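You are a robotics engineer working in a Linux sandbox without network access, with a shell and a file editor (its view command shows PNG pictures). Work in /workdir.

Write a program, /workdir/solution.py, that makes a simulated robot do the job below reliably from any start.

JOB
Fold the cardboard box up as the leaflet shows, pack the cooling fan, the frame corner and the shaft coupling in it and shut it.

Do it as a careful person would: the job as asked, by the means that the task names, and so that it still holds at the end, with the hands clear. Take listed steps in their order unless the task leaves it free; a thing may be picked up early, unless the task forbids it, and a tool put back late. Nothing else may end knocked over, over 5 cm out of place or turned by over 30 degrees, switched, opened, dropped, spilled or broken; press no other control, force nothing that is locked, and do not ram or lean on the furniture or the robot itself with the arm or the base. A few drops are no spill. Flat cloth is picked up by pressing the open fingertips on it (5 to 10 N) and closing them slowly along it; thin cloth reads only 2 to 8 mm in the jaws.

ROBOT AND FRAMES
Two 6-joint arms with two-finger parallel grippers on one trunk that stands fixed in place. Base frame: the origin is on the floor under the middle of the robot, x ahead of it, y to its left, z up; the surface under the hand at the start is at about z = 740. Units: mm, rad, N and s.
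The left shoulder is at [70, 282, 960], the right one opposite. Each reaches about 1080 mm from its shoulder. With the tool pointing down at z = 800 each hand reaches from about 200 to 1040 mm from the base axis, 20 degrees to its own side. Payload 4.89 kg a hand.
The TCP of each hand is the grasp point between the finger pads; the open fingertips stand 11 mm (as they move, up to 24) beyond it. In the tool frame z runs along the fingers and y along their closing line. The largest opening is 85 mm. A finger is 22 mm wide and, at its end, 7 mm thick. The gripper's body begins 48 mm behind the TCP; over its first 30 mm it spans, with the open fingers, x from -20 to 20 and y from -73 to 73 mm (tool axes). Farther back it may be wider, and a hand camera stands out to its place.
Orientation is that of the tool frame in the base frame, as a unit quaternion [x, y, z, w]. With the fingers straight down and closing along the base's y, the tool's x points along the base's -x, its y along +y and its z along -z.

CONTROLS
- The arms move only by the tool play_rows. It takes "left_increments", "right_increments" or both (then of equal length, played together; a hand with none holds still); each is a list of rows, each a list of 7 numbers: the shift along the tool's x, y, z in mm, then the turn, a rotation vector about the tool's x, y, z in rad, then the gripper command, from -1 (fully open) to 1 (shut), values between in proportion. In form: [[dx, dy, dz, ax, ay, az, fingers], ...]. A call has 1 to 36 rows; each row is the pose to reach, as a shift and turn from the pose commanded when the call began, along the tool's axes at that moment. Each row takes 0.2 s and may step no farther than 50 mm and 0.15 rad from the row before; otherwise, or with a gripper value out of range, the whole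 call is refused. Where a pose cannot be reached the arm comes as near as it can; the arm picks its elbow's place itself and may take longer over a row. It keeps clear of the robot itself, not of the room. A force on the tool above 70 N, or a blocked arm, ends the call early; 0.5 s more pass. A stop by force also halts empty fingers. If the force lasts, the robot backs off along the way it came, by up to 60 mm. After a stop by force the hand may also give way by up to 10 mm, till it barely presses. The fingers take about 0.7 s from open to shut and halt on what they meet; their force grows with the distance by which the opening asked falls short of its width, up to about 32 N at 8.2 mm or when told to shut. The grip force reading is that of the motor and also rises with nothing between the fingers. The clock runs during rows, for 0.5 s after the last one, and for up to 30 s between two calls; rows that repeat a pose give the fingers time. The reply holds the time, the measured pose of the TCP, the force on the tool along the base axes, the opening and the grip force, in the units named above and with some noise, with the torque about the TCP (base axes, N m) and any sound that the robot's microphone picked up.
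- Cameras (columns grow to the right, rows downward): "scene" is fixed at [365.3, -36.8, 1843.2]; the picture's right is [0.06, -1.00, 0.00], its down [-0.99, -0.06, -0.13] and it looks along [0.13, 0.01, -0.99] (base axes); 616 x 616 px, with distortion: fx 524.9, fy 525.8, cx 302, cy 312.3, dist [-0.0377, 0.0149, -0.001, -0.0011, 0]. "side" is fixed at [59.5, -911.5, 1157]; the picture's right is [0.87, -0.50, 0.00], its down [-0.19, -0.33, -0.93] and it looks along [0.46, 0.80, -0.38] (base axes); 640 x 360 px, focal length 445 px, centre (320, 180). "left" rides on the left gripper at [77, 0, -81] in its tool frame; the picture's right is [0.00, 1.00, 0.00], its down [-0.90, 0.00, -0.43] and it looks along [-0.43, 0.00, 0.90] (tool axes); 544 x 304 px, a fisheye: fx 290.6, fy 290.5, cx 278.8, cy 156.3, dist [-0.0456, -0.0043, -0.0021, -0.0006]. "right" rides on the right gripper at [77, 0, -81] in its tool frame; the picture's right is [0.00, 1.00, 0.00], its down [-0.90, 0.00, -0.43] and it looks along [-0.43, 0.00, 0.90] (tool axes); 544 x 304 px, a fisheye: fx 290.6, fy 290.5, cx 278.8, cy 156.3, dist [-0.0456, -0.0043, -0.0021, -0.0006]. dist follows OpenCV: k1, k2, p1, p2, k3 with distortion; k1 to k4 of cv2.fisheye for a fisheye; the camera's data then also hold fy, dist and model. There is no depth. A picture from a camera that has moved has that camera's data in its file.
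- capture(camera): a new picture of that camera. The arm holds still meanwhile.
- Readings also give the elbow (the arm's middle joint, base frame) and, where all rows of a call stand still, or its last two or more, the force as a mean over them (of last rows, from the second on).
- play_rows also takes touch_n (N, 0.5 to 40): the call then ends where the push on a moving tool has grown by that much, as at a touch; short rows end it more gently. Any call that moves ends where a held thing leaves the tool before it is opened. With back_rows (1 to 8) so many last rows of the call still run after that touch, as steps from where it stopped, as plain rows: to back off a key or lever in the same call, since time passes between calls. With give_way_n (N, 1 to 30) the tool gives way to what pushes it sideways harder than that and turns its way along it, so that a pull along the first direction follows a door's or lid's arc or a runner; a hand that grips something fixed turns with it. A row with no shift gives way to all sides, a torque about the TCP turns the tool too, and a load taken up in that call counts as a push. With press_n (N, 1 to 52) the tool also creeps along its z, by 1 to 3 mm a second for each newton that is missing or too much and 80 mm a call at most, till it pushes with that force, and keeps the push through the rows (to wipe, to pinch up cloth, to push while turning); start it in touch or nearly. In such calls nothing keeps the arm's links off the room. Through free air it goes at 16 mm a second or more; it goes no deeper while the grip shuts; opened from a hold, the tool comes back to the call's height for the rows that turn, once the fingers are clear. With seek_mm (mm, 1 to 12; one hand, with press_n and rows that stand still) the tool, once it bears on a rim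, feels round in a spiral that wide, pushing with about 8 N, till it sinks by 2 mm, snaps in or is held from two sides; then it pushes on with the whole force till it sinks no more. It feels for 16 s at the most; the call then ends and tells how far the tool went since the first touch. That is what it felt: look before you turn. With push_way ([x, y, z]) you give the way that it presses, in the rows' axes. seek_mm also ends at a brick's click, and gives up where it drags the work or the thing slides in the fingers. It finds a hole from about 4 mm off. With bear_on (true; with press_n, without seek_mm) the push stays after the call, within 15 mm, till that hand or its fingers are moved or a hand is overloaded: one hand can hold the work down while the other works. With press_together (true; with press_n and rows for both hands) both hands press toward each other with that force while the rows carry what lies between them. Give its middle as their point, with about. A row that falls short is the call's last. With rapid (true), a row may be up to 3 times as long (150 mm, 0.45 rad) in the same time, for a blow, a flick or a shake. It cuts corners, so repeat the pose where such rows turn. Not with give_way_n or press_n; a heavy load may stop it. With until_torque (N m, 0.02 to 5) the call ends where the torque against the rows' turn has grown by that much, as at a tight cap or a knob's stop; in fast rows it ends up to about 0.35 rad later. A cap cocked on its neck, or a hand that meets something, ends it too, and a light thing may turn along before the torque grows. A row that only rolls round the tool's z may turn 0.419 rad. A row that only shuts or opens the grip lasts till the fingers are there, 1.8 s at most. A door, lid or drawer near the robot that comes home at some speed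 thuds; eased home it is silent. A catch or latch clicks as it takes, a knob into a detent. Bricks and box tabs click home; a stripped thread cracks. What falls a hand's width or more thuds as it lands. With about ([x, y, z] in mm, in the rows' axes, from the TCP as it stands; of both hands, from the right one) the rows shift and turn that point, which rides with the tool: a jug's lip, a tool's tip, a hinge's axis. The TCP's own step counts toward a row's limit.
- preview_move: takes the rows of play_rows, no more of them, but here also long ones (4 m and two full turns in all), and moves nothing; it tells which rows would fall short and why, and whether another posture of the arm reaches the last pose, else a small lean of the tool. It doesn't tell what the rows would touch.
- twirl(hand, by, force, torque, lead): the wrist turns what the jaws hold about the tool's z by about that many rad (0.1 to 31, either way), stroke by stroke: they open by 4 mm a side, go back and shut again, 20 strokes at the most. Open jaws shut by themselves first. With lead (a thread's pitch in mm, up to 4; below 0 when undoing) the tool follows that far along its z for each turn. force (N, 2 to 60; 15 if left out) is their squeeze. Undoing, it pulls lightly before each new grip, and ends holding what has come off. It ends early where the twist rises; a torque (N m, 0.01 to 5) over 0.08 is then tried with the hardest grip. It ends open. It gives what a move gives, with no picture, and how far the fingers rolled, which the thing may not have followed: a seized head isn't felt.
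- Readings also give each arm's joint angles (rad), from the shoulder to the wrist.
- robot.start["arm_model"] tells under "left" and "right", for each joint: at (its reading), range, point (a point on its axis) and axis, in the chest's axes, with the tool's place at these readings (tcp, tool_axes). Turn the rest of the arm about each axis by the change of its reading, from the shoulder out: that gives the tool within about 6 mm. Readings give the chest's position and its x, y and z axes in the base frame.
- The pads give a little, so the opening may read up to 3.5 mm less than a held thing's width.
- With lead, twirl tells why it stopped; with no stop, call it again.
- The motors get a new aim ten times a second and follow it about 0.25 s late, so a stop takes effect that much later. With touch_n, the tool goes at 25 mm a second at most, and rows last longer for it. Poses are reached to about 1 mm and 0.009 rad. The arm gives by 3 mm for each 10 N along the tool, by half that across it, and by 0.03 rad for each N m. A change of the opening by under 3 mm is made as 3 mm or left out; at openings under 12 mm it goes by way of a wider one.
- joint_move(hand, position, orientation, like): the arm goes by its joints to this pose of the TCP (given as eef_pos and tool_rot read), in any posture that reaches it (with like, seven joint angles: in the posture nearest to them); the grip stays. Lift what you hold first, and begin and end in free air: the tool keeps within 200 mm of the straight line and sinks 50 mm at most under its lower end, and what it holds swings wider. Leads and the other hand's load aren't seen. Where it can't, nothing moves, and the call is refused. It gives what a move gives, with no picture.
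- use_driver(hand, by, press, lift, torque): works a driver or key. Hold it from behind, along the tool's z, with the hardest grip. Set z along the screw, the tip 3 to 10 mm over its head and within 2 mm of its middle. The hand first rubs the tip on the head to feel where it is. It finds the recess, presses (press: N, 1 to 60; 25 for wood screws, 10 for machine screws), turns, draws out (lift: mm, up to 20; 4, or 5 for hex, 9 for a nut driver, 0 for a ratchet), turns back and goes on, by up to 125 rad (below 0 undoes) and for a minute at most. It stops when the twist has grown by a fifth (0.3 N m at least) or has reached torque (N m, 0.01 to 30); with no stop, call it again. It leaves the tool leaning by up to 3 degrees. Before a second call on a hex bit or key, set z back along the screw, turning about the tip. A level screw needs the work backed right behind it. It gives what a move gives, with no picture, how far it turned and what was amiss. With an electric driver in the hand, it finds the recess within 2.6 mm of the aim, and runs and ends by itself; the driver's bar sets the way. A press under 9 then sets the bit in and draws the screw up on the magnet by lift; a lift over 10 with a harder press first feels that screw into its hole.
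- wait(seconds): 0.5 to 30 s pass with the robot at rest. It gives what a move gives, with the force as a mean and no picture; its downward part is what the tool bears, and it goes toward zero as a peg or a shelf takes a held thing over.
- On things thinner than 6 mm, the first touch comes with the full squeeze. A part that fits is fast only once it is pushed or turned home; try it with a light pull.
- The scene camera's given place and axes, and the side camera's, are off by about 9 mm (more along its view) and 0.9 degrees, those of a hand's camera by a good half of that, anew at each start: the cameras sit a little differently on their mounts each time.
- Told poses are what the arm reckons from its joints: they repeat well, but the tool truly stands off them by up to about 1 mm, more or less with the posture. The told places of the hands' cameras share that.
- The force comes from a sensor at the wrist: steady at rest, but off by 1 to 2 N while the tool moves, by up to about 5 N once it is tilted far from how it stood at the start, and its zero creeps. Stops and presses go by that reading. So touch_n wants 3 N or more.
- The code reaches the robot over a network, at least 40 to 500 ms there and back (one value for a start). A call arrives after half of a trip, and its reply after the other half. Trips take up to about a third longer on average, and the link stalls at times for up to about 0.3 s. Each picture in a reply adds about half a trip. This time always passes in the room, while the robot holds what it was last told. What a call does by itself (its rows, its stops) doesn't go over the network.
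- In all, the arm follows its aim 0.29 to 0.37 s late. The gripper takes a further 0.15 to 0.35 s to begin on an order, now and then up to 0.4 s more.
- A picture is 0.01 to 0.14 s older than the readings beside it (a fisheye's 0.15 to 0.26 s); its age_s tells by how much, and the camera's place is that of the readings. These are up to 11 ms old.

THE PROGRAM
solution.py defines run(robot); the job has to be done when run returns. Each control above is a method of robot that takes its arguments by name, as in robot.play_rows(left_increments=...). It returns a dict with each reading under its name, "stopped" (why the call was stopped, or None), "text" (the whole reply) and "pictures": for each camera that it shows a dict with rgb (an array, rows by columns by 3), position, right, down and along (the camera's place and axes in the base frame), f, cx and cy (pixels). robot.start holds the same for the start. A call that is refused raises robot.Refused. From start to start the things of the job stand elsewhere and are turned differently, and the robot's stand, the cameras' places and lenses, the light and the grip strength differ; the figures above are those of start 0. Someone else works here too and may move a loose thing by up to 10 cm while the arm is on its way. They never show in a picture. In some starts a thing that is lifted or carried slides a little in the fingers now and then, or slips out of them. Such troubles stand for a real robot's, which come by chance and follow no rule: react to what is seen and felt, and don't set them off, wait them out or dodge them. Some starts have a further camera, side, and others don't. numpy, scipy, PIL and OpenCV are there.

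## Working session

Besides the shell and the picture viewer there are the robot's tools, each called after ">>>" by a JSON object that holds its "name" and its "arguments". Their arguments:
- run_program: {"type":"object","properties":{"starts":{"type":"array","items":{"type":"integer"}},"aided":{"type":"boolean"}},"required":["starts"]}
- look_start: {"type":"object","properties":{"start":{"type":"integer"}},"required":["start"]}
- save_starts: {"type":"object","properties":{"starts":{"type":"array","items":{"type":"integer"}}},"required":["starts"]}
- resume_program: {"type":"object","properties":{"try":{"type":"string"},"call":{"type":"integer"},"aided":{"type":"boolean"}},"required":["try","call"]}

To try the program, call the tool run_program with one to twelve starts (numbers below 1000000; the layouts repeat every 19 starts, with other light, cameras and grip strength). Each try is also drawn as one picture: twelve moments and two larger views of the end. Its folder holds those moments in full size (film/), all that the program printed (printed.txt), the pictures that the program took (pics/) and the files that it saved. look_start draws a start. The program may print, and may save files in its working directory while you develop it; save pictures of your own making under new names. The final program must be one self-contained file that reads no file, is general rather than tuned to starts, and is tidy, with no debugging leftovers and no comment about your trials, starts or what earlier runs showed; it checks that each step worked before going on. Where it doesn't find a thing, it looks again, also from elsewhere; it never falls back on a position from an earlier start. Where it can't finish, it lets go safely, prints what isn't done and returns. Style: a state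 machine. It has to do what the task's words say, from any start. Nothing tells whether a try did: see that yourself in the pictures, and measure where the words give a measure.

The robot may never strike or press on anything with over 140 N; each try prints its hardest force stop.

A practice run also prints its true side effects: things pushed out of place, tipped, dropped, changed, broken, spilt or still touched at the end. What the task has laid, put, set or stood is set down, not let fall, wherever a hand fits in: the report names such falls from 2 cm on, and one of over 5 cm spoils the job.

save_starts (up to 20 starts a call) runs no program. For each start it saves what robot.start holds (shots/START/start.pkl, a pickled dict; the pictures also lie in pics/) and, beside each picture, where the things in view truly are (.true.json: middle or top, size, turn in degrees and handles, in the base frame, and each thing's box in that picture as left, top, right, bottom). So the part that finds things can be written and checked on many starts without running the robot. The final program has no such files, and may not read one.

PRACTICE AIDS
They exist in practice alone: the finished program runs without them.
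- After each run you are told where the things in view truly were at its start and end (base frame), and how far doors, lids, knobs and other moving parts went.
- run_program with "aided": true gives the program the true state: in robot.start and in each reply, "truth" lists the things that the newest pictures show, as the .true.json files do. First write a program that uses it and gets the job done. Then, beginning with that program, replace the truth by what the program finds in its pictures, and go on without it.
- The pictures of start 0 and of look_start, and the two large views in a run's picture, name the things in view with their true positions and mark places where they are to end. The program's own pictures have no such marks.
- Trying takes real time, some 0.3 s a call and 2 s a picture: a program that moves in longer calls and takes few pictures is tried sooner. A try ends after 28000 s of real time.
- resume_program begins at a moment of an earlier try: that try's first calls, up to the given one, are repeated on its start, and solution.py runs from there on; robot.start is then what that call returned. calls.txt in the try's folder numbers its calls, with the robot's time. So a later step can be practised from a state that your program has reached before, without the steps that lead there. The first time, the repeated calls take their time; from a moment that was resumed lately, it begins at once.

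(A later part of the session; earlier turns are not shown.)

View /workdir/tmp/a.png

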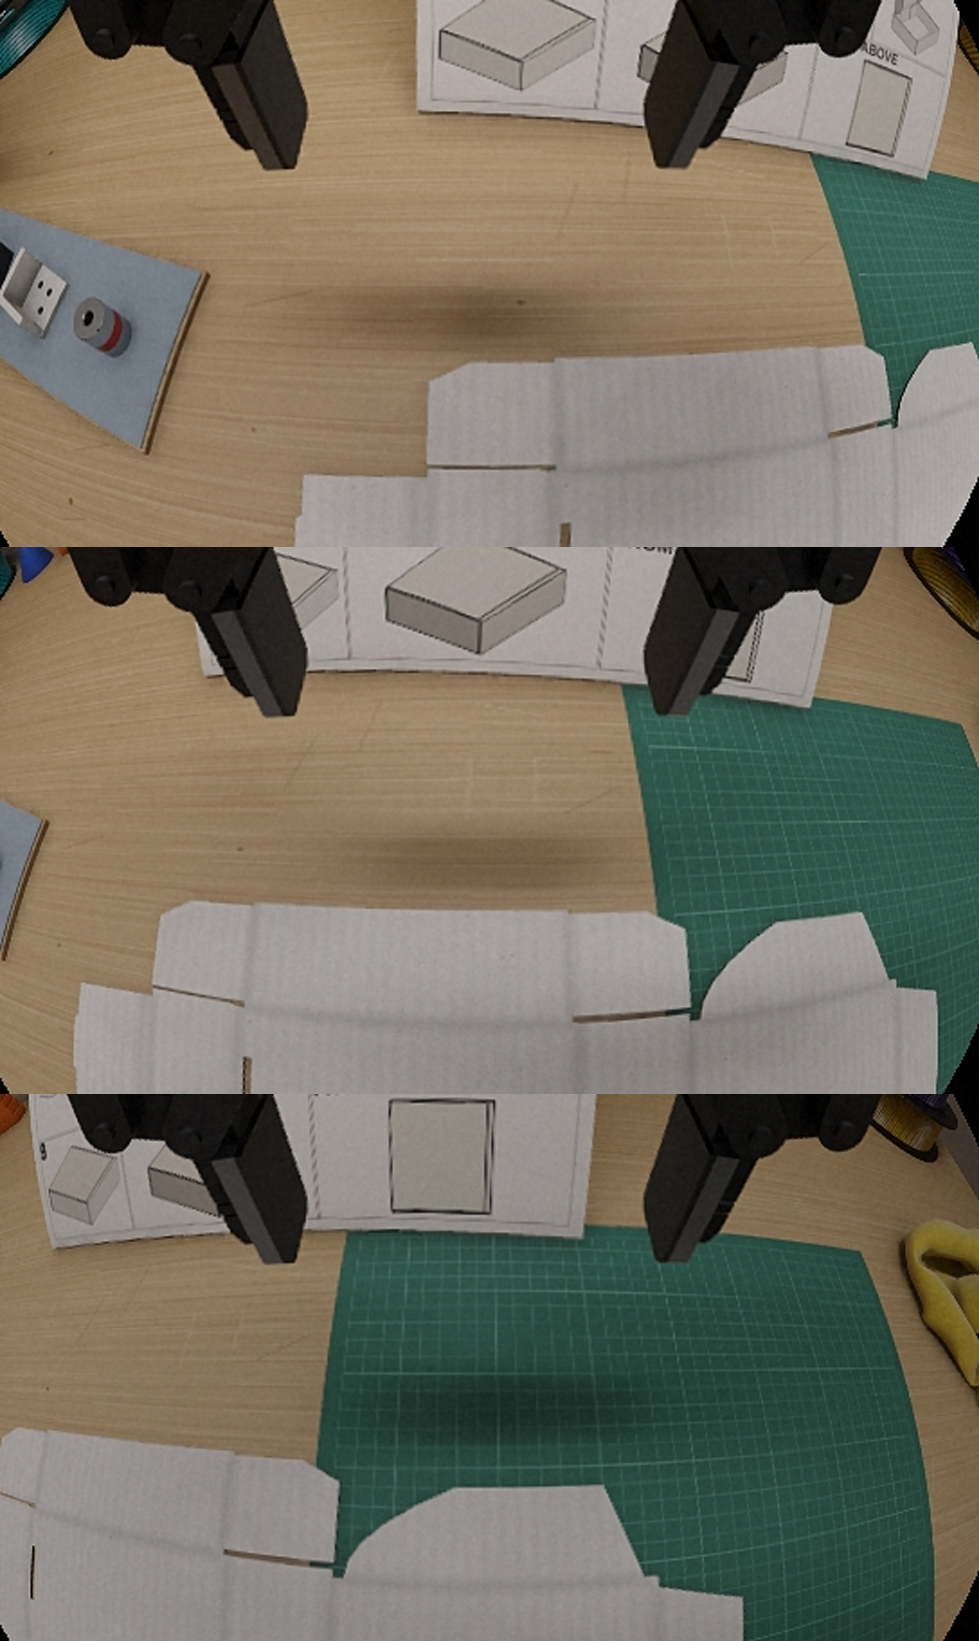

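```bash
cd /workdir; mkdir -p dev; cat > dev/lib.py <<'EOF'
import numpy as np, cv2, time
from scipy.spatial.transform import Rotation as Rot
np.set_printoptions(precision=1,suppress=True,linewidth=200)
H=('left','right')
def unit(v):
    v=np.asarray(v,float); return v/np.linalg.norm(v)
def rot(ax,deg):
    if isinstance(ax,str): ax=np.eye(3)['xyz'.index(ax)]
    return Rot.from_rotvec(unit(ax)*np.radians(deg)).as_matrix()
DOWN=np.diag([-1.,1.,-1.])
def tipz(w):
    # fingertip reach beyond the TCP for opening w
    y=36.8-(85-w)/2
    return 11+np.sqrt(57.4**2-y*y)-np.sqrt(57.4**2-36.8**2)
def gcmd(w): return float(np.clip(1-2*w/85,-1,1))
class Arms:
    def __init__(s,robot):
        s.robot=robot; s.last=robot.start; s.p={}; s.R={}; s.w={}
        for h in H:
            s.sync(h); s.w[h]=s.last[h+'_width']
            if s.w[h]<2: s.w[h]=0
            if s.w[h]>83: s.w[h]=85
        s.B=np.eye(3); s.o=np.zeros(3); s.T={}
        s.upd(s.last)
    def upd(s,r):
        for t in r.get('truth') or []: s.T[t['name'].replace('cardboard box ','')]=t
    def setbox(s,x,y,th):
        s.o=np.array([x,y,740.]); s.B=rot('z',th)
    def sync(s,h):
        s.p[h]=np.array(s.last[h+'_eef_pos']); s.R[h]=Rot.from_quat(s.last[h+'_tool_rot']).as_matrix()
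    def tip(s,h,meas=False):
        if meas:
            p=np.array(s.last[h+'_eef_pos']); R=Rot.from_quat(s.last[h+'_tool_rot']).as_matrix()
        else: p,R=s.p[h],s.R[h]
        return s.B.T@(p+R[:,2]*tipz(s.w[h])-s.o)
    def ori(s,h): return s.B.T@s.R[h]
    def force(s,h): return s.B.T@np.array(s.last[h+'_contact_force'])
    def expand(s,h,wps,step):
        # wps: (tip, R, w[, n]) in box frame -> list of base TCP poses
        out=[]; t0=s.tip(h); R0=s.ori(h); w0=s.w[h]
        for wp in wps:
            wp=list(wp)+[None]*(4-len(wp))
            t1=t0 if wp[0] is None else np.array(wp[0],float); R1=R0 if wp[1] is None else wp[1]; w1=w0 if wp[2] is None else wp[2]
            a=Rot.from_matrix(R0.T@R1).as_rotvec()
            n=max(wp[3] or 1,int(np.ceil(max(np.linalg.norm(t1-t0)/step,np.linalg.norm(a)/.13))))
            for k in range(1,n+1):
                R=s.B@R0@Rot.from_rotvec(a*k/n).as_matrix(); w=w0+(w1-w0)*k/n
                out.append((s.o+s.B@(t0+(t1-t0)*k/n)-R[:,2]*tipz(w),R,w1))
            t0,R0,w0=t1,R1,w1
        return out
    def play(s,left=None,right=None,step=35,**kw):
        P={h:s.expand(h,w,step) for h,w in(('left',left),('right',right)) if w}
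        n=max(len(v) for v in P.values())
        for h in P: P[h]+= [P[h][-1]]*(n-len(P[h]))
        for i in range(0,n,36):
            args={}
            for h in P:
                args[h+'_increments']=[[float(x) for x in(*(s.R[h].T@(p-s.p[h])),*Rot.from_matrix(s.R[h].T@R).as_rotvec(),gcmd(w))] for p,R,w in P[h][i:i+36]]
            r=s.robot.play_rows(**args,**kw); s.last=r; s.upd(r)
            for h in P:
                s.p[h],s.R[h],s.w[h]=P[h][i:i+36][-1]
                if r['stopped'] or 'press_n' in kw or 'give_way_n' in kw: s.sync(h)
            extra=[l for l in r['text'].split('\n') if not l.startswith(('left_','right_','chest','time_s','left joints','right joints'))]
            if extra: print('   >>',' | '.join(extra))
            if r['stopped']: break
        return r
    def go(s,h,tip=None,R=None,w=None,n=None,**kw):
        return s.play(**{h:[(tip,R,w,n)]},**kw)
    def cap(s,*cams):
        for c in cams:
            r=s.robot.capture(camera=c); s.upd(r)
        return r
    def show(s,msg='',parts=None):
        T={t['name'].replace('cardboard box ',''):t for t in s.last.get('truth') or []}
        a={n:t['now'] for n,t in T.items() if 'now' in t and (abs(t['now'])>0.5)}
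        b=T.get('cardboard box')
        print(f"{s.last['time_s']:.0f}s {msg}",*[f"{h[0].upper()} {s.tip(h,True)} F{s.force(h)} w{s.last[h+'_width']:.0f}" for h in H],a,(b['centre'],b['yaw'],b['tilt']) if b else '')
EOF
cat > mk.sh <<'EOF'
#!/bin/bash
cat /workdir/dev/lib.py "$@" > /workdir/solution.py
EOF
chmod +x mk.sh
cat > dev/e1.py <<'EOF'
def run(robot):
    A=Arms(robot); A.setbox(424,-193,-0.8)
    RL=rot('x',-35)@rot('z',90)@DOWN
    print(RL)
    A.play(left=[([100,250,200],DOWN,0),([0,55,40],rot('x',-30)@DOWN,0)],right=[([-170,-30,200],DOWN,0),([-160,-30,20],DOWN,0)])
    A.show('above')
    r=A.go('right',[-160,-30,-5],touch_n=4,step=3); print(r['text']); A.show('table')
    z0=A.tip('right')[2]
    A.go('right',[-160,-30,z0+2]); A.show()
    r=A.go('left',[0,55,10]); 
    r=A.go('left',None,n=10,press_n=25,bear_on=True); print(r['text']); A.show('held')
    A.cap('scene','side','right','left')
    for x in (-163,-162,-161,-160):
        A.go('right',[x,-30,z0+1.2]); A.show(f'x{x}')
    for a in (3,6,10,15,20,30,45):
        r=52.5; c=np.cos(np.radians(a)); s=np.sin(np.radians(a))
        A.go('right',[-96.5-11-r*c,-30,z0+1.2+r*s]); A.show(f'a{a}')
    A.cap('scene','side','right','left'); A.show()
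    A.go('right',[-190,-30,50]); A.show('off')
    A.cap('scene'); A.show()
EOF
sed -i 's/(\[-160,-30,20\]/([-172,-30,20]/; s/\[-160,-30,-5\]/[-172,-30,-5]/; s/\[-160,-30,z0+2\]/[-172,-30,z0+2]/' dev/e1.py
./mk.sh dev/e1.py
```

```text
(no output)
```

>>> {"name": "run_program", "arguments": {"starts": [0], "aided": true}}

```text
start 0: the program ran to its end; ended at 29 s after 26 calls; force stops 0; side effects: spares is still touched; picture: runs/003_start0/film.png
truly, at the start (base frame, mm): cardboard box middle [424.0, -193.0, 741.0], turned 179.0 degrees; cooling fan middle [617.0, 293.0, 758.0], turned -7.0 degrees; cardboard box inside top [424.0, -195.0, 743.0], turned 179.0 degrees; frame corner middle [598.0, 210.0, 762.0], turned -21.0 degrees; shaft coupling middle [578.0, 127.0, 763.0], turned -13.0 degrees; spares board middle [598.0, 210.0, 744.0], turned -13.0 degrees; cardboard box leaflet middle [814.0, -259.0, 873.0], turned -94.0 degrees; cardboard box left side middle [548.0, -195.0, 741.0], turned to 0.0 degrees (shut 90.0, open 0.0); cardboard box left back ear middle [546.0, -303.0, 741.0], turned to 0.0 degrees (shut 90.0, open 0.0); cardboard box left front ear middle [549.0, -88.0, 741.0], turned to -0.0 degrees (shut 90.0, open 0.0); cardboard box back wall middle [422.0, -303.0, 741.0], turned to -0.0 degrees (shut 90.0, open 0.0); cardboard box left lid wing middle [534.0, -412.0, 741.0], turned to 0.0 degrees (shut 90.0, open 0.0); cardboard box front wall middle [425.0, -84.0, 741.0], turned to -0.0 degrees (shut 90.0, open 0.0); printed cone middle [1010.0, 380.0, 775.0], turned -90.0 degrees; trial print middle [1030.0, 300.0, 785.0], turned -76.0 degrees; cardboard box wall top middle [426.0, -53.0, 741.0],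 turned to -0.0 degrees (shut 90.0, open 0.0)
truly, at the end (base frame, mm): cardboard box middle [425.0, -199.0, 741.0], turned 180.0 degrees; cooling fan middle [617.0, 293.0, 758.0], turned -7.0 degrees; cardboard box inside top [425.0, -200.0, 743.0], turned 180.0 degrees; frame corner middle [598.0, 210.0, 762.0], turned -21.0 degrees; shaft coupling middle [578.0, 127.0, 763.0], turned -13.0 degrees; cardboard box front wall middle [426.0, -89.0, 741.0], turned to 0.0 degrees (shut 90.0, open 0.0); cardboard box wall top middle [427.0, -59.0, 742.0], turned to -0.0 degrees (shut 90.0, open 0.0); cardboard box right side middle [301.0, -198.0, 741.0], turned to 0.0 degrees (shut 90.0, open 0.0); cardboard box inner wall middle [427.0, -28.0, 742.0], turned to -0.0 degrees (shut 90.0, open 0.0); cardboard box right back ear middle [301.0, -305.0, 742.0], turned to 0.0 degrees (shut 90.0, open 0.0); cardboard box left front ear middle [550.0, -92.0, 742.0], turned to 0.0 degrees (shut 90.0, open 0.0); cardboard box right front ear middle [302.0, -90.0, 741.0], turned to 0.0 degrees (shut 90.0, open 0.0); cardboard box left side middle [550.0, -200.0, 742.0], turned to 0.0 degrees (shut 90.0, open 0.0); cardboard box back wall middle [425.0, -308.0, 741.0], turned to 0.0 degrees (shut 90.0, open 0.0); cardboard box left back ear middle [549.0, -307.0, 742.0], turned to 0.0 degrees (shut 90.0, open 0.0); cardboard box right lid wing middle [310.0, -415.0, 742.0], turned to 0.0 degrees (shut 90.0, open 0.0)
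truly, parts that move: cardboard box left side turns from 90 (shut) to 0 (open) degrees: 0 at the start, 0 to 0 on the way, 0 at the end; cardboard box left back ear turns from 90 (shut) to 0 (open) degrees: 0 at the start, 0 to 0 on the way, 0 at the end; cardboard box left front ear turns from 90 (shut) to 0 (open) degrees: -0 at the start, -0 to -0 on the way, 0 at the end; cardboard box back wall turns from 90 (shut) to 0 (open) degrees: -0 at the start, -0 to -0 on the way, 0 at the end; cardboard box left lid wing turns from 90 (shut) to 0 (open) degrees: 0 at the start, 0 to 0 on the way, 0 at the end; cardboard box front wall turns from 90 (shut) to 0 (open) degrees: -0 at the start, -0 to -0 on the way, 0 at the end; cardboard box wall top turns from 90 (shut) to 0 (open) degrees: -0 at the start, -0 to -0 on the way, -0 at the end; cardboard box right side turns from 90 (shut) to 0 (open) degrees: -0 at the start, -0 to 10.6 on the way, 0 at the end
.0, -0.001, 0.0]
right_contact_force: [0.4, 0.0, 0.4]
right_mean force: [0.52, 0.03, 0.49]
right_wrist_torque: [-0.02, 0.05, -0.01]
right_width: 0.0
right_grip_force: 25.8
right_joint angles: [0.298, 0.106, 0.0, 2.786, 2.89, 1.571, 0.318]
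right_elbow: [101.0, -399.9, 1383.0]
left joints allow a turn about the tool's z of: [3.665, -2.269]
chest position: [-0.3, 0.3, 960.0]
chest axes: [[1.0, 0.0, 0.0004], [0.0, 1.0, -0.0003], [-0.0004, 0.0003, 1.0]]
12s held L [ 1.  47.6  3.4] F[-2.6 10.2 21.4] w0 R [-172.2  -30.1   -3.1] F[0.4 0.  0.4] w0 {} ([424.0, -198.0, 741.0], 179.0, 0)
15s x-163 L [ 1.  47.4  3.4] F[-2.6 10.1 21.8] w0 R [-162.8  -29.9   -3.9] F[-0.4  0.1 -0.3] w0 {} ([424.0, -198.0, 741.0], 179.0, 0)
16s x-162 L [ 1.  47.2  3.4] F[-2.3  9.6 21.3] w0 R [-162.2  -29.5   -3.8] F[-0.4  0.2 -0.5] w0 {} ([424.0, -198.0, 741.0], 179.0, 0)
17s x-161 L [ 1.1 47.2  3.3] F[-2.5  8.4 23.7] w0 R [-161.9  -29.4   -3.7] F[-1.2 -0.   0. ] w0 {} ([424.0, -198.0, 741.0], 179.0, 0)
18s x-160 L [ 1.2 47.   3.4] F[-1.9  7.5 23.2] w0 R [-161.6  -30.1   -3.6] F[-5.2  0.9  0.4] w0 {} ([425.0, -198.0, 741.0], 179.0, 0)
19s a3 L [ 1.2 46.5  3.3] F[-1.7  7.6 23.2] w0 R [-161.3  -29.9   -2.1] F[-4.6 -0.6 -1.1] w0 {'right side': 1.7} ([425.0, -198.0, 741.0], 179.0, 0)
20s a6 L [ 1.2 46.5  3.3] F[-1.6  7.2 23.4] w0 R [-161.3  -30.1    0.4] F[-3.8 -1.2 -0.9] w0 {'right side': 4.3} ([425.0, -198.0, 741.0], 179.0, 0)
21s a10 L [ 1.3 46.4  3.3] F[-1.3  7.2 23.3] w0 R [-161.1  -30.1    4.3] F[-3.3 -0.5 -2.9] w0 {'right side': 7.4} ([425.0, -198.0, 741.0], 179.0, 0)
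22s a15 L [ 1.4 46.3  3.3] F[-0.8  7.  23. ] w0 R [-160.4  -30.2    8.8] F[-4.8 -1.1 -2.4] w0 {'right side': 10.6} ([425.0, -198.0, 741.0], 179.0, 0)
23s a20 L [ 1.8 46.3  3.6] F[ 1.   7.8 22.8] w0 R [-156.7  -29.8   14.3] F[ 0.3 -0.4 -0.8] w0 {} ([425.0, -199.0, 741.0], 180.0, 0)
24s a30 L [ 1.8 46.3  3.6] F[ 0.4  7.2 23.2] w0 R [-153.5  -30.2   22.4] F[ 0.2  0.1 -0.4] w0 {} ([425.0, -199.0, 741.0], 180.0, 0)
25s a45 L [ 1.7 46.3  3.6] F[ 1.1  7.1 22.6] w0 R [-144.2  -29.2   33.4] F[ 0.5 -0.2 -0.7] w0 {} ([425.0, -199.0, 741.0], 180.0, 0)
25s  L [ 1.7 46.3  3.6] F[ 1.1  7.1 22.6] w0 R [-144.2  -29.2   33.4] F[ 0.5 -0.2 -0.7] w0 {} ([425.0, -199.0, 741.0], 180.0, 0)
28s off L [ 1.7 46.1  3.6] F[ 1.7  7.7 23.3] w0 R [-190.5  -29.7   49.3] F[ 0.4 -0.3 -0.3] w0 {} ([425.0, -199.0, 741.0], 180.0, 0)
28s  L [ 1.7 46.1  3.6] F[ 1.7  7.7 23.3] w0 R [-190.5  -29.7   49.3] F[ 0.4 -0.3 -0.3] w0 {} ([425.0, -199.0, 741.0], 180.0, 0)
```

```bash
cd /workdir; cat > mont.py <<'EOF'
#!/usr/bin/env python3
import sys,glob,cv2,numpy as np,os,json
# usage: mont.py run(or -1) pattern [cols] [scale] [from] [to]
runs=sorted(glob.glob('/workdir/runs/*'))
a=sys.argv
run=runs[int(a[1])] if a[1].startswith('-') else [r for r in runs if os.path.basename(r).startswith(a[1])][0]
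pats=a[2].split(','); cols=int(a[3]) if len(a)>3 else 3; W=int(a[4]) if len(a)>4 else 640
fs=sorted(f for p in pats for f in glob.glob(f'{run}/pics/*{p}*.png') if not os.path.basename(f).startswith('000'))
fs=fs[int(a[5]) if len(a)>5 else 0:int(a[6]) if len(a)>6 else None]
ims=[]
for f in fs:
    im=cv2.imread(f)
    if 'scene' in f or 'side' in f:
        c=json.load(open(f[:-4]+'.json'))
        try: ctr=np.array([t for t in json.load(open(f'/workdir/shots/{int(run.split("start")[1].split("_")[0])%19}/pics/000_scene.true.json'))['things'] if t['name']=='cardboard box'][0]['centre'])
        except Exception as e: ctr=np.array([440,-190,740.])
        if os.environ.get('CTR'): ctr=np.array(eval(os.environ['CTR']),float)
        d=ctr+[0,0,40]-np.array(c['position']); z=d@c['along']; u=c['cx']+c['f']*(d@c['right'])/z; v=c['cy']+c['f']*(d@c['down'])/z
        hw=c['f']*float(os.environ.get('HW',270))/z; s=W/(2*hw)
        im=cv2.warpAffine(im,np.array([[s,0,W/2-s*u],[0,s,W*.33-s*v]]),(W,int(W*.66)),flags=cv2.INTER_CUBIC)
    else:
        im=cv2.resize(im[::-1,::-1],(W,int(W*304/544)),interpolation=cv2.INTER_CUBIC); im=np.vstack([im,np.zeros((int(W*.66)-im.shape[0],W,3),np.uint8)])
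    im=np.clip((im/255.)**.8*255,0,255).astype(np.uint8)
    cv2.putText(im,os.path.basename(f)[:-4],(5,18),0,.55,(0,255,255),1); ims.append(im)
while len(ims)%cols: ims.append(ims[0]*0)
cv2.imwrite('/workdir/tmp/a.png',np.vstack([np.hstack(ims[i:i+cols]) for i in range(0,len(ims),cols)]))
print(run,len(fs))
EOF
chmod +x mont.py; ./mont.py -1 _ 3; head -75 runs/003_start0/printed.txt
```

```text
/workdir/runs/003_start0 9
[[-0.  -1.   0. ]
 [-0.8  0.  -0.6]
 [ 0.6 -0.  -0.8]]
4s above L [-0.6 55.3 39.8] F[0.1 0.9 0.5] w0 R [-172.   -30.2   20.2] F[ 0.3 -0.3  0. ] w0 {} ([424.0, -193.0, 741.0], 179.0, 0)
time_s: 7.2
left_eef_pos: [424.5, -125.5, 800.9]
left_tool_rot: [0.005, 0.966, -0.259, -0.003]
left_contact_force: [-0.1, 1.0, 0.7]
left_wrist_torque: [-0.1, -0.07, -0.03]
left_width: 0.0
left_grip_force: 23.0
left_joint angles: [0.616, 0.6, 0.0, 1.977, 2.89, 1.145, 0.674]
left_elbow: [252.0, 276.0, 1310.9]
right_eef_pos: [251.5, -221.0, 758.8]
right_tool_rot: [0.009, 1.0, -0.001, 0.0]
right_contact_force: [0.3, 0.0, 0.0]
right_wrist_torque: [0.01, 0.02, 0.0]
right_width: 0.0
right_grip_force: 26.0
right_joint angles: [0.298, 0.119, 0.0, 2.787, 2.904, 1.571, 0.318]
right_elbow: [106.0, -398.9, 1382.0]
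right joints allow a turn about the tool's z of: [2.618, -3.316]
chest position: [-0.0, 0.1, 960.0]
chest axes: [[1.0, 0.0, 0.0], [0.0, 1.0, 0.0], [0.0, 0.0, 1.0]]
7s table L [-0.5 55.5 40.1] F[-0.1  1.   0.7] w0 R [-172.1  -30.5   -5.3] F[0.3 0.  0. ] w0 {} ([424.0, -193.0, 741.0], 179.0, 0)
8s  L [-0.5 55.5 40.1] F[0.1 1.  0.7] w0 R [-172.   -30.3   -3.2] F[0.4 0.1 0.2] w0 {} ([424.0, -193.0, 741.0], 179.0, 0)
time_s: 12.2
left_eef_pos: [425.8, -133.3, 764.2]
left_tool_rot: [0.007, 0.965, -0.261, -0.002]
left_contact_force: [-2.5, 10.2, 21.4]
left_mean force: [-1.77, 8.29, 16.98]
left_still pressing with: 25
left_wrist_torque: [-0.17, -0.03, -0.08]
left_width: 0.0
left_grip_force: 23.5
left_joint angles: [0.627, 0.693, 0.0, 1.958, 2.976, 1.147, 0.684]
left_elbow: [275.8, 255.1, 1287.0]
right_eef_pos: [251.4, -220.6, 761.0]
right_tool_rot: [0.009, 1.0, -0.001, 0.0]
right_contact_force: [0.4, 0.0, 0.4]
right_mean force: [0.52, 0.03, 0.49]
right_wrist_torque: [-0.02, 0.05, -0.01]
right_width: 0.0
right_grip_force: 25.8
right_joint angles: [0.298, 0.106, 0.0, 2.786, 2.89, 1.571, 0.318]
right_elbow: [101.0, -399.9, 1383.0]
left joints allow a turn about the tool's z of: [3.665, -2.269]
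chest position: [-0.3, 0.3, 960.0]
chest axes: [[1.0, 0.0, 0.0004], [0.0, 1.0, -0.0003], [-0.0004, 0.0003, 1.0]]
12s held L [ 1.  47.6  3.4] F[-2.6 10.2 21.4] w0 R [-172.2  -30.1   -3.1] F[0.4 0.  0.4] w0 {} ([424.0, -198.0, 741.0], 179.0, 0)
15s x-163 L [ 1.  47.4  3.4] F[-2.6 10.1 21.8] w0 R [-162.8  -29.9   -3.9] F[-0.4  0.1 -0.3] w0 {} ([424.0, -198.0, 741.0], 179.0, 0)
16s x-162 L [ 1.  47.2  3.4] F[-2.3  9.6 21.3] w0 R [-162.2  -29.5   -3.8] F[-0.4  0.2 -0.5] w0 {} ([424.0, -198.0, 741.0], 179.0, 0)
17s x-161 L [ 1.1 47.2  3.3] F[-2.5  8.4 23.7] w0 R [-161.9  -29.4   -3.7] F[-1.2 -0.   0. ] w0 {} ([424.0, -198.0, 741.0], 179.0, 0)
18s x-160 L [ 1.2 47.   3.4] F[-1.9  7.5 23.2] w0 R [-161.6  -30.1   -3.6] F[-5.2  0.9  0.4] w0 {} ([425.0, -198.0, 741.0], 179.0, 0)
19s a3 L [ 1.2 46.5  3.3] F[-1.7  7.6 23.2] w0 R [-161.3  -29.9   -2.1] F[-4.6 -0.6 -1.1] w0 {'right side': 1.7} ([425.0, -198.0, 741.0], 179.0, 0)
20s a6 L [ 1.2 46.5  3.3] F[-1.6  7.2 23.4] w0 R [-161.3  -30.1    0.4] F[-3.8 -1.2 -0.9] w0 {'right side': 4.3} ([425.0, -198.0, 741.0], 179.0, 0)
21s a10 L [ 1.3 46.4  3.3] F[-1.3  7.2 23.3] w0 R [-161.1  -30.1    4.3] F[-3.3 -0.5 -2.9] w0 {'right side': 7.4} ([425.0, -198.0, 741.0], 179.0, 0)
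22s a15 L [ 1.4 46.3  3.3] F[-0.8  7.  23. ] w0 R [-160.4  -30.2    8.8] F[-4.8 -1.1 -2.4] w0 {'right side': 10.6} ([425.0, -198.0, 741.0], 179.0, 0)
23s a20 L [ 1.8 46.3  3.6] F[ 1.   7.8 22.8] w0 R [-156.7  -29.8   14.3] F[ 0.3 -0.4 -0.8] w0 {} ([425.0, -199.0, 741.0], 180.0, 0)
24s a30 L [ 1.8 46.3  3.6] F[ 0.4  7.2 23.2] w0 R [-153.5  -30.2   22.4] F[ 0.2  0.1 -0.4] w0 {} ([425.0, -199.0, 741.0], 180.0, 0)
25s a45 L [ 1.7 46.3  3.6] F[ 1.1  7.1 22.6] w0 R [-144.2  -29.2   33.4] F[ 0.5 -0.2 -0.7] w0 {} ([425.0, -199.0, 741.0], 180.0, 0)
25s  L [ 1.7 46.3  3.6] F[ 1.1  7.1 22.6] w0 R [-144.2  -29.2   33.4] F[ 0.5 -0.2 -0.7] w0 {} ([425.0, -199.0, 741.0], 180.0, 0)
28s off L [ 1.7 46.1  3.6] F[ 1.7  7.7 23.3] w0 R [-190.5  -29.7   49.3] F[ 0.4 -0.3 -0.3] w0 {} ([425.0, -199.0, 741.0], 180.0, 0)
28s  L [ 1.7 46.1  3.6] F[ 1.7  7.7 23.3] w0 R [-190.5  -29.7   49.3] F[ 0.4 -0.3 -0.3] w0 {} ([425.0, -199.0, 741.0], 180.0, 0)
```

View /workdir/tmp/a.png

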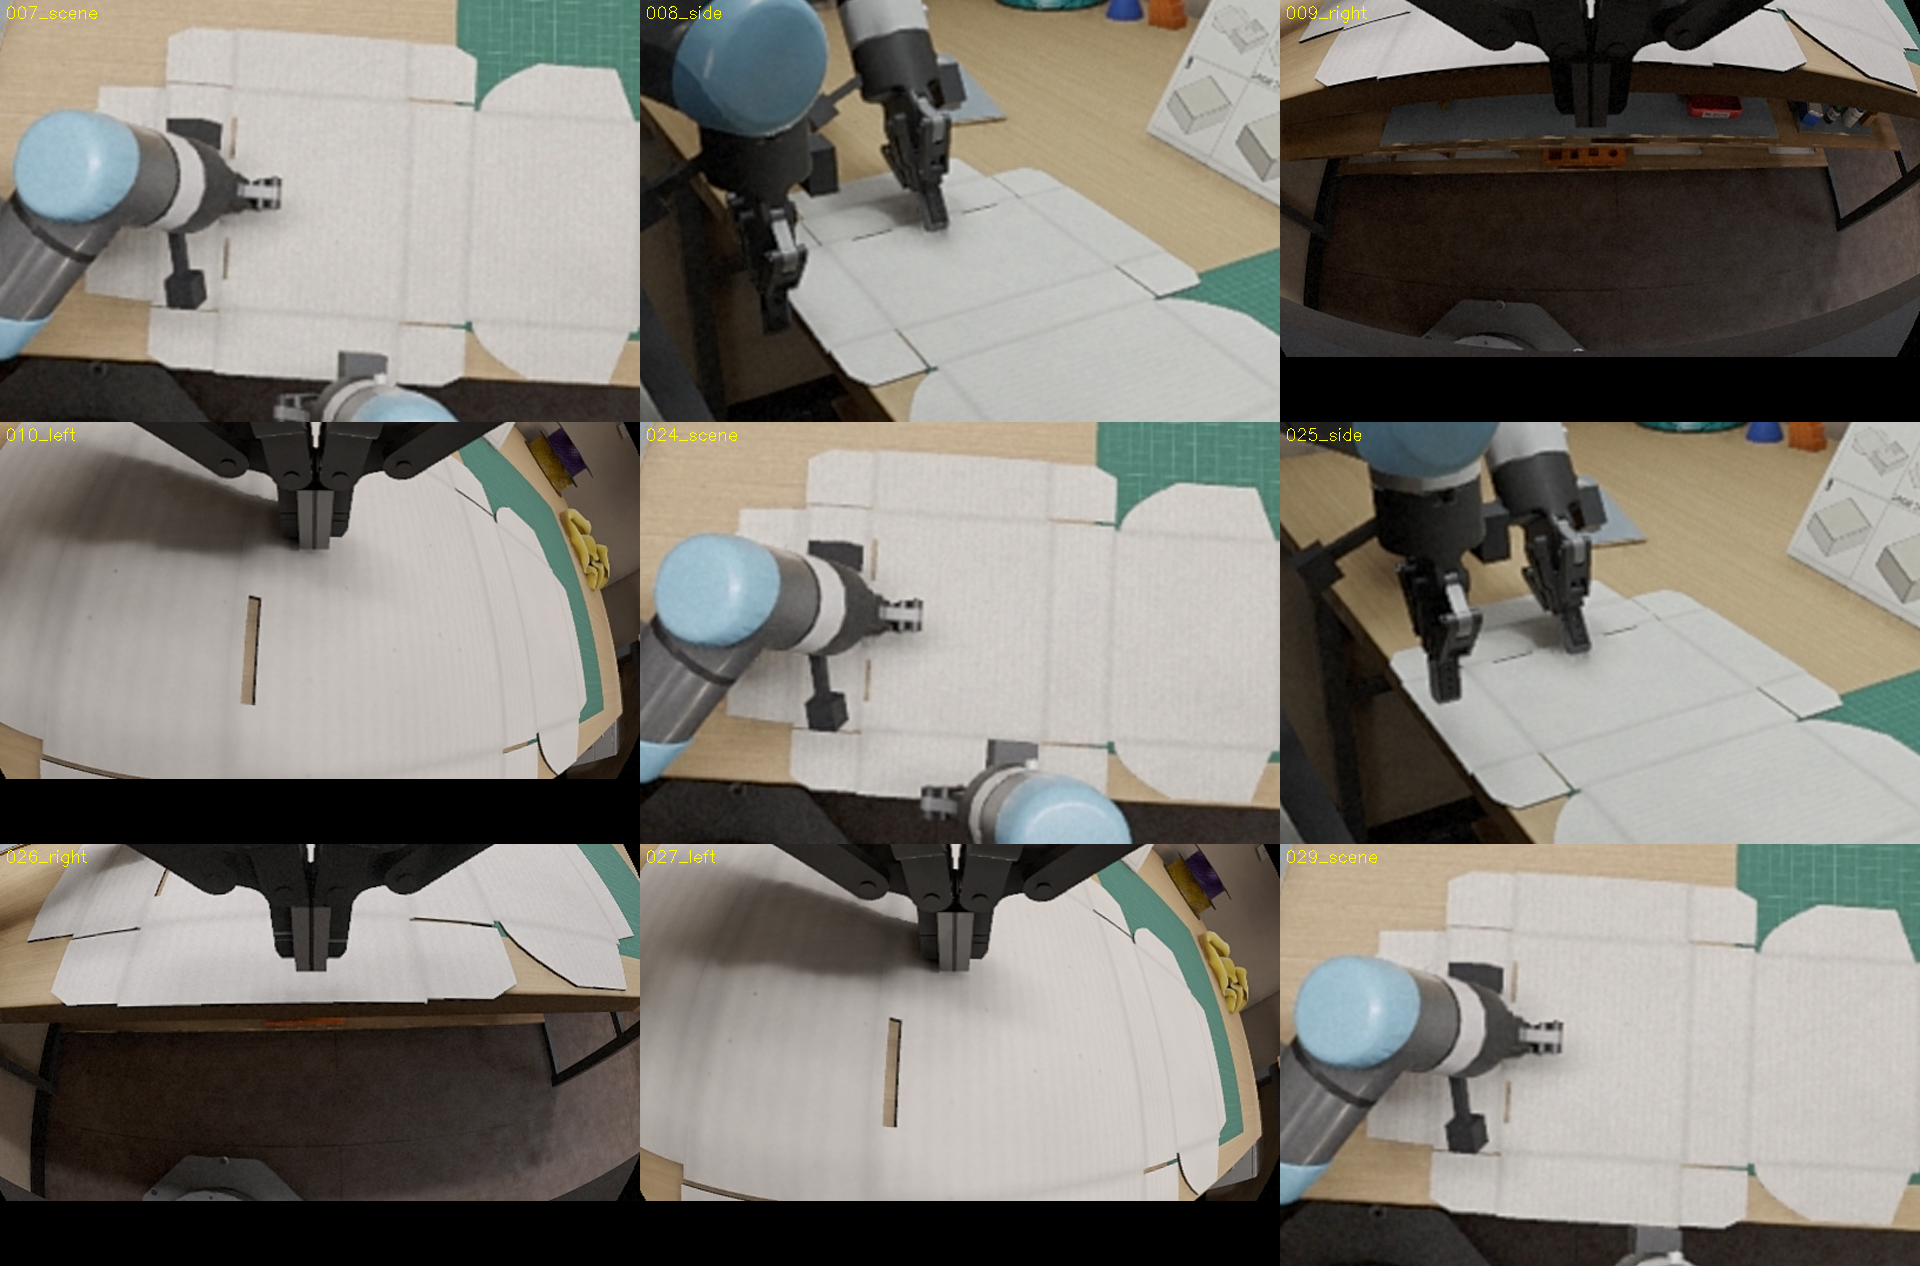

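```bash
cd /workdir; cat > dev/e1.py <<'EOF'
def run(robot):
    A=Arms(robot); A.setbox(424,-193.3,-0.8)
    RL=rot('x',-35)@DOWN; RR=rot('x',10)@DOWN
    A.play(left=[([100,250,200],DOWN,0),([0,45,40],RL,0),([-10,45,12],RL,0)],right=[([172,-20,200],DOWN,0),([172,-20,12],DOWN,0)])
    A.show('above')
    r=A.go('right',[172,-20,-5],touch_n=4,step=2); A.show('table')
    r=A.go('right',None,n=3); A.show('table')
    z0=A.tip('right',True)[2]
    A.go('right',[172,-20,z0+3]); A.show()
    pw=[float(x) for x in A.R['left'].T@np.array([0,0,-1.])]
    r=A.go('left',None,n=12,press_n=35,bear_on=True,push_way=pw); A.show('held')
    A.cap('scene')
    for z in (2,1.5,1,.5):
        A.go('right',[172,-20,z0+z],n=3); A.show(f'z{z}')
    z0+=.8
    for x in (165,163,162,161,160,159,158):
        A.go('right',[x,-20,z0],n=3); A.show(f'x{x}')
    for a in (3,6,10,15,20,25,30,35,40,45,50,55,60):
        r=158-11-96.5; c=np.cos(np.radians(a)); s=np.sin(np.radians(a))
        A.play(right=[([96.5+11+r*c,-20,z0+r*s],None,None,2),(None,None,None,3)]); A.show(f'a{a}')
    A.cap('scene','side','right'); A.show()
    A.go('right',[170,-20,90]); A.show('off')
    A.go('right',None,n=10); A.show('off')
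    A.cap('scene'); A.show()
EOF
./mk.sh dev/e1.py
```

```text
(no output)
```

>>> {"name": "run_program", "arguments": {"starts": [0], "aided": true}}

```text
start 0: the program ran to its end; ended at 59 s after 36 calls; force stops 0; side effects: spares is still touched; picture: runs/004_start0/film.png
truly, at the start (base frame, mm): cardboard box middle [424.0, -193.0, 741.0], turned 179.0 degrees; cooling fan middle [617.0, 293.0, 758.0], turned -7.0 degrees; cardboard box inside top [424.0, -195.0, 743.0], turned 179.0 degrees; frame corner middle [598.0, 210.0, 762.0], turned -21.0 degrees; shaft coupling middle [578.0, 127.0, 763.0], turned -13.0 degrees; spares board middle [598.0, 210.0, 744.0], turned -13.0 degrees; cardboard box leaflet middle [814.0, -259.0, 873.0], turned -94.0 degrees; cardboard box left side middle [548.0, -195.0, 741.0], turned to 0.0 degrees (shut 90.0, open 0.0); cardboard box left back ear middle [546.0, -303.0, 741.0], turned to 0.0 degrees (shut 90.0, open 0.0); cardboard box left front ear middle [549.0, -88.0, 741.0], turned to -0.0 degrees (shut 90.0, open 0.0); cardboard box back wall middle [422.0, -303.0, 741.0], turned to -0.0 degrees (shut 90.0, open 0.0); cardboard box left lid wing middle [534.0, -412.0, 741.0], turned to 0.0 degrees (shut 90.0, open 0.0); cardboard box front wall middle [425.0, -84.0, 741.0], turned to -0.0 degrees (shut 90.0, open 0.0); printed cone middle [1010.0, 380.0, 775.0], turned -90.0 degrees; trial print middle [1030.0, 300.0, 785.0], turned -76.0 degrees; cardboard box wall top middle [426.0, -53.0, 741.0], turned to -0.0 degrees (shut 90.0, open 0.0)
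truly, at the end (base frame, mm): cardboard box middle [424.0, -194.0, 741.0], turned 179.0 degrees; cooling fan middle [617.0, 293.0, 758.0], turned -7.0 degrees; cardboard box inside top [424.0, -196.0, 743.0], turned 179.0 degrees; frame corner middle [598.0, 210.0, 762.0], turned -21.0 degrees; shaft coupling middle [578.0, 127.0, 763.0], turned -13.0 degrees; cardboard box front wall middle [426.0, -85.0, 742.0], turned to 0.0 degrees (shut 90.0, open 0.0); cardboard box wall top middle [426.0, -54.0, 742.0], turned to -0.0 degrees (shut 90.0, open 0.0); cardboard box inner wall middle [427.0, -24.0, 742.0], turned to -0.0 degrees (shut 90.0, open 0.0); cardboard box left side middle [548.0, -196.0, 742.0], turned to 0.0 degrees (shut 90.0, open 0.0); cardboard box right front ear middle [302.0, -84.0, 742.0], turned to 0.0 degrees (shut 90.0, open 0.0); cardboard box right side middle [300.0, -192.0, 741.0], turned to 0.0 degrees (shut 90.0, open 0.0); cardboard box left front ear middle [550.0, -89.0, 742.0], turned to 0.0 degrees (shut 90.0, open 0.0); cardboard box left back ear middle [546.0, -304.0, 742.0], turned to 0.0 degrees (shut 90.0, open 0.0); cardboard box back wall middle [422.0, -303.0, 741.0], turned to 0.0 degrees (shut 90.0, open 0.0); cardboard box right back ear middle [298.0, -299.0, 742.0], turned to 0.0 degrees (shut 90.0, open 0.0); cardboard box leaflet middle [814.0, -259.0, 873.0], turned -94.0 degrees
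truly, parts that move: cardboard box left side turns from 90 (shut) to 0 (open) degrees: 0 at the start, 0 to 10.2 on the way, 0 at the end; cardboard box left back ear turns from 90 (shut) to 0 (open) degrees: 0 at the start, 0 to 0 on the way, 0 at the end; cardboard box left front ear turns from 90 (shut) to 0 (open) degrees: -0 at the start, -0 to -0 on the way, 0 at the end; cardboard box back wall turns from 90 (shut) to 0 (open) degrees: -0 at the start, -0 to -0 on the way, 0 at the end; cardboard box left lid wing turns from 90 (shut) to 0 (open) degrees: 0 at the start, 0 to 0 on the way, -0 at the end; cardboard box front wall turns from 90 (shut) to 0 (open) degrees: -0 at the start, -0 to -0 on the way, 0 at the end; cardboard box wall top turns from 90 (shut) to 0 (open) degrees: -0 at the start, -0 to -0 on the way, -0 at the end; cardboard box inner wall turns from 90 (shut) to 0 (open) degrees: -0 at the start, -0 to -0 on the way, -0 at the end
6.4  5.9 35.1] w0 R [162.  -20.    1.5] F[10.2  0.1 -0.7] w0 {} ([424.0, -194.0, 741.0], 179.0, 0)
29s x158 L [-10.   44.7   3.9] F[-6.6  5.8 35.1] w0 R [161.7 -20.1   2.1] F[12.7 -0.2 -0.4] w0 {'left side': 0.8} ([424.0, -194.0, 741.0], 179.0, 0)
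31s a3 L [-10.   44.7   3.9] F[-6.6  5.6 35.1] w0 R [161.6 -20.4   5. ] F[13.  -2.4 -1. ] w0 {'left side': 4.0} ([424.0, -194.0, 741.0], 179.0, 0)
33s a6 L [-10.   44.7   3.9] F[-6.6  5.5 35.1] w0 R [161.5 -20.3   7.1] F[12.5 -2.3 -1.7] w0 {'left side': 6.1} ([424.0, -194.0, 741.0], 179.0, 0)
35s a10 L [-10.1  44.7   3.9] F[-6.9  5.6 35.2] w0 R [160.7 -20.4  10.9] F[12.3 -2.  -1.7] w0 {'left side': 10.2} ([424.0, -194.0, 741.0], 179.0, 0)
37s a15 L [-10.1  44.6   3.9] F[-6.3  5.4 35. ] w0 R [155.8 -19.5  13.7] F[ 0.6  0.2 -0.9] w0 {} ([424.0, -194.0, 741.0], 179.0, 0)
39s a20 L [-10.   44.6   3.9] F[-6.1  5.3 35.2] w0 R [154.4 -20.2  18.4] F[ 0.4  0.1 -0.7] w0 {} ([424.0, -194.0, 741.0], 179.0, 0)
40s a25 L [-10.   44.6   3.9] F[-6.   5.2 34.7] w0 R [152.8 -19.8  22.4] F[ 0.4  0.  -0.7] w0 {} ([424.0, -194.0, 741.0], 179.0, 0)
42s a30 L [-9.9 44.6  3.9] F[-5.7  4.9 34.9] w0 R [150.6 -19.8  26. ] F[ 0.7  0.3 -0.4] w0 {} ([424.0, -194.0, 741.0], 179.0, 0)
44s a35 L [-9.8 44.3  4.1] F[-5.9  5.1 34.8] w0 R [148.4 -19.6  30. ] F[ 0.7 -0.2 -0.7] w0 {} ([424.0, -194.0, 741.0], 179.0, 0)
46s a40 L [-9.7 44.3  4.1] F[-5.6  4.9 34.7] w0 R [145.5 -19.5  33.1] F[ 0.8 -0.3 -0.7] w0 {} ([424.0, -194.0, 741.0], 179.0, 0)
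48s a45 L [-9.6 44.3  4.1] F[-5.5  4.6 34.7] w0 R [142.5 -19.5  37. ] F[ 1.2 -0.3 -0.4] w0 {} ([424.0, -194.0, 741.0], 179.0, 0)
50s a50 L [-9.6 44.3  4.1] F[-5.4  4.7 34.8] w0 R [139.6 -19.7  39.8] F[ 1.  -0.1 -0.5] w0 {} ([424.0, -194.0, 741.0], 179.0, 0)
52s a55 L [-9.6 44.2  4.1] F[-5.3  4.5 34.7] w0 R [135.9 -19.4  42.8] F[ 0.7 -0.1 -0.8] w0 {} ([424.0, -194.0, 741.0], 179.0, 0)
54s a60 L [-9.5 44.2  4.1] F[-5.3  4.6 34.7] w0 R [132.1 -19.5  44.6] F[ 0.7 -0.2  0.3] w0 {} ([424.0, -194.0, 741.0], 179.0, 0)
54s  L [-9.5 44.2  4.1] F[-5.3  4.6 34.7] w0 R [132.1 -19.5  44.6] F[ 0.7 -0.2  0.3] w0 {} ([424.0, -194.0, 741.0], 179.0, 0)
56s off L [-9.5 44.2  4.1] F[-5.   3.7 34. ] w0 R [168.8 -19.9  90.7] F[-0.   0.1 -0.9] w0 {} ([424.0, -194.0, 741.0], 179.0, 0)
59s off L [-9.4 44.2  4.1] F[-4.9  4.3 34.4] w0 R [169.  -19.9  90.7] F[-0.3  0.2 -0.9] w0 {} ([424.0, -194.0, 741.0], 179.0, 0)
59s  L [-9.4 44.2  4.1] F[-4.9  4.3 34.4] w0 R [169.  -19.9  90.7] F[-0.3  0.2 -0.9] w0 {} ([424.0, -194.0, 741.0], 179.0, 0)
```

```bash
cd /workdir; cat > pr.sh <<'EOF'
#!/bin/bash
cat $(ls -d /workdir/runs/* | tail -${1:-1} | head -1)/printed.txt
EOF
chmod +x pr.sh; ./pr.sh; ./mont.py -1 _ 3
```

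```text
5s above L [-10.7  44.8  11.8] F[0.3 0.8 0.2] w0 R [171.9 -20.1  11.9] F[ 0.2 -0.6  0. ] w0 {} ([424.0, -193.0, 741.0], 179.0, 0)
   >> stopped in row 9 (right hand): the force on the tool changed by as much as was asked; the commanded pose now lies on the row's line, as far along as the tool got
7s table L [-10.5  45.   11.8] F[0.1 0.9 0.2] w0 R [172.2 -20.   -0.2] F[ 0.4 -0.1  0.4] w0 {} ([424.0, -193.0, 741.0], 179.0, 0)
8s table L [-10.6  45.   11.8] F[0.1 1.  0.2] w0 R [172.3 -20.   -0.2] F[ 0.1 -0.3  0.3] w0 {} ([424.0, -193.0, 741.0], 179.0, 0)
10s  L [-10.5  45.   11.8] F[0.2 0.9 0.3] w0 R [172.3 -19.9   3.2] F[ 0.5 -0.1  0.1] w0 {} ([424.0, -193.0, 741.0], 179.0, 0)
13s held L [-10.2  45.1   3.9] F[-6.6  6.1 37.1] w0 R [171.8 -19.7   3.5] F[ 0.5  0.2 -0.2] w0 {} ([424.0, -194.0, 741.0], 179.0, 0)
15s z2 L [-10.1  45.    3.9] F[-6.4  6.2 37. ] w0 R [171.6 -19.8   3.2] F[0.4 0.1 0. ] w0 {} ([424.0, -194.0, 741.0], 179.0, 0)
16s z1.5 L [-10.1  45.    3.9] F[-6.5  5.9 37.3] w0 R [171.7 -19.2   1.8] F[0.2 0.1 0. ] w0 {} ([424.0, -194.0, 741.0], 179.0, 0)
18s z1 L [-10.   45.    3.9] F[-6.2  5.8 37.3] w0 R [171.4 -20.1   1.4] F[ 0.5 -0.2 -0.1] w0 {} ([424.0, -194.0, 741.0], 179.0, 0)
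19s z0.5 L [-10.   45.    3.9] F[-5.5  5.7 36.6] w0 R [171.9 -19.6   0.8] F[ 0.3 -0.2 -0.3] w0 {} ([424.0, -194.0, 741.0], 179.0, 0)
21s x165 L [-10.   44.9   3.9] F[-5.7  5.3 36.6] w0 R [164.7 -19.8   1.3] F[ 1.  -0.5  0.1] w0 {} ([424.0, -194.0, 741.0], 179.0, 0)
22s x163 L [-9.9 44.9  3.9] F[-5.7  5.8 37.1] w0 R [163.  -19.3   1.1] F[0.7 0.2 0.1] w0 {} ([424.0, -194.0, 741.0], 179.0, 0)
24s x162 L [-9.9 44.9  3.9] F[-5.7  5.7 37.2] w0 R [162.2 -19.9   1.2] F[ 2.6 -0.3 -0.1] w0 {} ([424.0, -194.0, 741.0], 179.0, 0)
25s x161 L [-9.9 44.9  3.9] F[-5.7  5.6 37.1] w0 R [162.2 -19.9   1.3] F[ 4.9 -0.4 -0.2] w0 {} ([424.0, -194.0, 741.0], 179.0, 0)
26s x160 L [-9.9 44.9  3.9] F[-6.   5.5 37.2] w0 R [162.2 -19.9   1.3] F[ 7.6 -0.4 -0.5] w0 {} ([424.0, -194.0, 741.0], 179.0, 0)
28s x159 L [-9.9 44.8  3.9] F[-6.4  5.9 35.1] w0 R [162.  -20.    1.5] F[10.2  0.1 -0.7] w0 {} ([424.0, -194.0, 741.0], 179.0, 0)
29s x158 L [-10.   44.7   3.9] F[-6.6  5.8 35.1] w0 R [161.7 -20.1   2.1] F[12.7 -0.2 -0.4] w0 {'left side': 0.8} ([424.0, -194.0, 741.0], 179.0, 0)
31s a3 L [-10.   44.7   3.9] F[-6.6  5.6 35.1] w0 R [161.6 -20.4   5. ] F[13.  -2.4 -1. ] w0 {'left side': 4.0} ([424.0, -194.0, 741.0], 179.0, 0)
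33s a6 L [-10.   44.7   3.9] F[-6.6  5.5 35.1] w0 R [161.5 -20.3   7.1] F[12.5 -2.3 -1.7] w0 {'left side': 6.1} ([424.0, -194.0, 741.0], 179.0, 0)
35s a10 L [-10.1  44.7   3.9] F[-6.9  5.6 35.2] w0 R [160.7 -20.4  10.9] F[12.3 -2.  -1.7] w0 {'left side': 10.2} ([424.0, -194.0, 741.0], 179.0, 0)
37s a15 L [-10.1  44.6   3.9] F[-6.3  5.4 35. ] w0 R [155.8 -19.5  13.7] F[ 0.6  0.2 -0.9] w0 {} ([424.0, -194.0, 741.0], 179.0, 0)
39s a20 L [-10.   44.6   3.9] F[-6.1  5.3 35.2] w0 R [154.4 -20.2  18.4] F[ 0.4  0.1 -0.7] w0 {} ([424.0, -194.0, 741.0], 179.0, 0)
40s a25 L [-10.   44.6   3.9] F[-6.   5.2 34.7] w0 R [152.8 -19.8  22.4] F[ 0.4  0.  -0.7] w0 {} ([424.0, -194.0, 741.0], 179.0, 0)
42s a30 L [-9.9 44.6  3.9] F[-5.7  4.9 34.9] w0 R [150.6 -19.8  26. ] F[ 0.7  0.3 -0.4] w0 {} ([424.0, -194.0, 741.0], 179.0, 0)
44s a35 L [-9.8 44.3  4.1] F[-5.9  5.1 34.8] w0 R [148.4 -19.6  30. ] F[ 0.7 -0.2 -0.7] w0 {} ([424.0, -194.0, 741.0], 179.0, 0)
46s a40 L [-9.7 44.3  4.1] F[-5.6  4.9 34.7] w0 R [145.5 -19.5  33.1] F[ 0.8 -0.3 -0.7] w0 {} ([424.0, -194.0, 741.0], 179.0, 0)
48s a45 L [-9.6 44.3  4.1] F[-5.5  4.6 34.7] w0 R [142.5 -19.5  37. ] F[ 1.2 -0.3 -0.4] w0 {} ([424.0, -194.0, 741.0], 179.0, 0)
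50s a50 L [-9.6 44.3  4.1] F[-5.4  4.7 34.8] w0 R [139.6 -19.7  39.8] F[ 1.  -0.1 -0.5] w0 {} ([424.0, -194.0, 741.0], 179.0, 0)
52s a55 L [-9.6 44.2  4.1] F[-5.3  4.5 34.7] w0 R [135.9 -19.4  42.8] F[ 0.7 -0.1 -0.8] w0 {} ([424.0, -194.0, 741.0], 179.0, 0)
54s a60 L [-9.5 44.2  4.1] F[-5.3  4.6 34.7] w0 R [132.1 -19.5  44.6] F[ 0.7 -0.2  0.3] w0 {} ([424.0, -194.0, 741.0], 179.0, 0)
54s  L [-9.5 44.2  4.1] F[-5.3  4.6 34.7] w0 R [132.1 -19.5  44.6] F[ 0.7 -0.2  0.3] w0 {} ([424.0, -194.0, 741.0], 179.0, 0)
56s off L [-9.5 44.2  4.1] F[-5.   3.7 34. ] w0 R [168.8 -19.9  90.7] F[-0.   0.1 -0.9] w0 {} ([424.0, -194.0, 741.0], 179.0, 0)
59s off L [-9.4 44.2  4.1] F[-4.9  4.3 34.4] w0 R [169.  -19.9  90.7] F[-0.3  0.2 -0.9] w0 {} ([424.0, -194.0, 741.0], 179.0, 0)
59s  L [-9.4 44.2  4.1] F[-4.9  4.3 34.4] w0 R [169.  -19.9  90.7] F[-0.3  0.2 -0.9] w0 {} ([424.0, -194.0, 741.0], 179.0, 0)
/workdir/runs/004_start0 5
```

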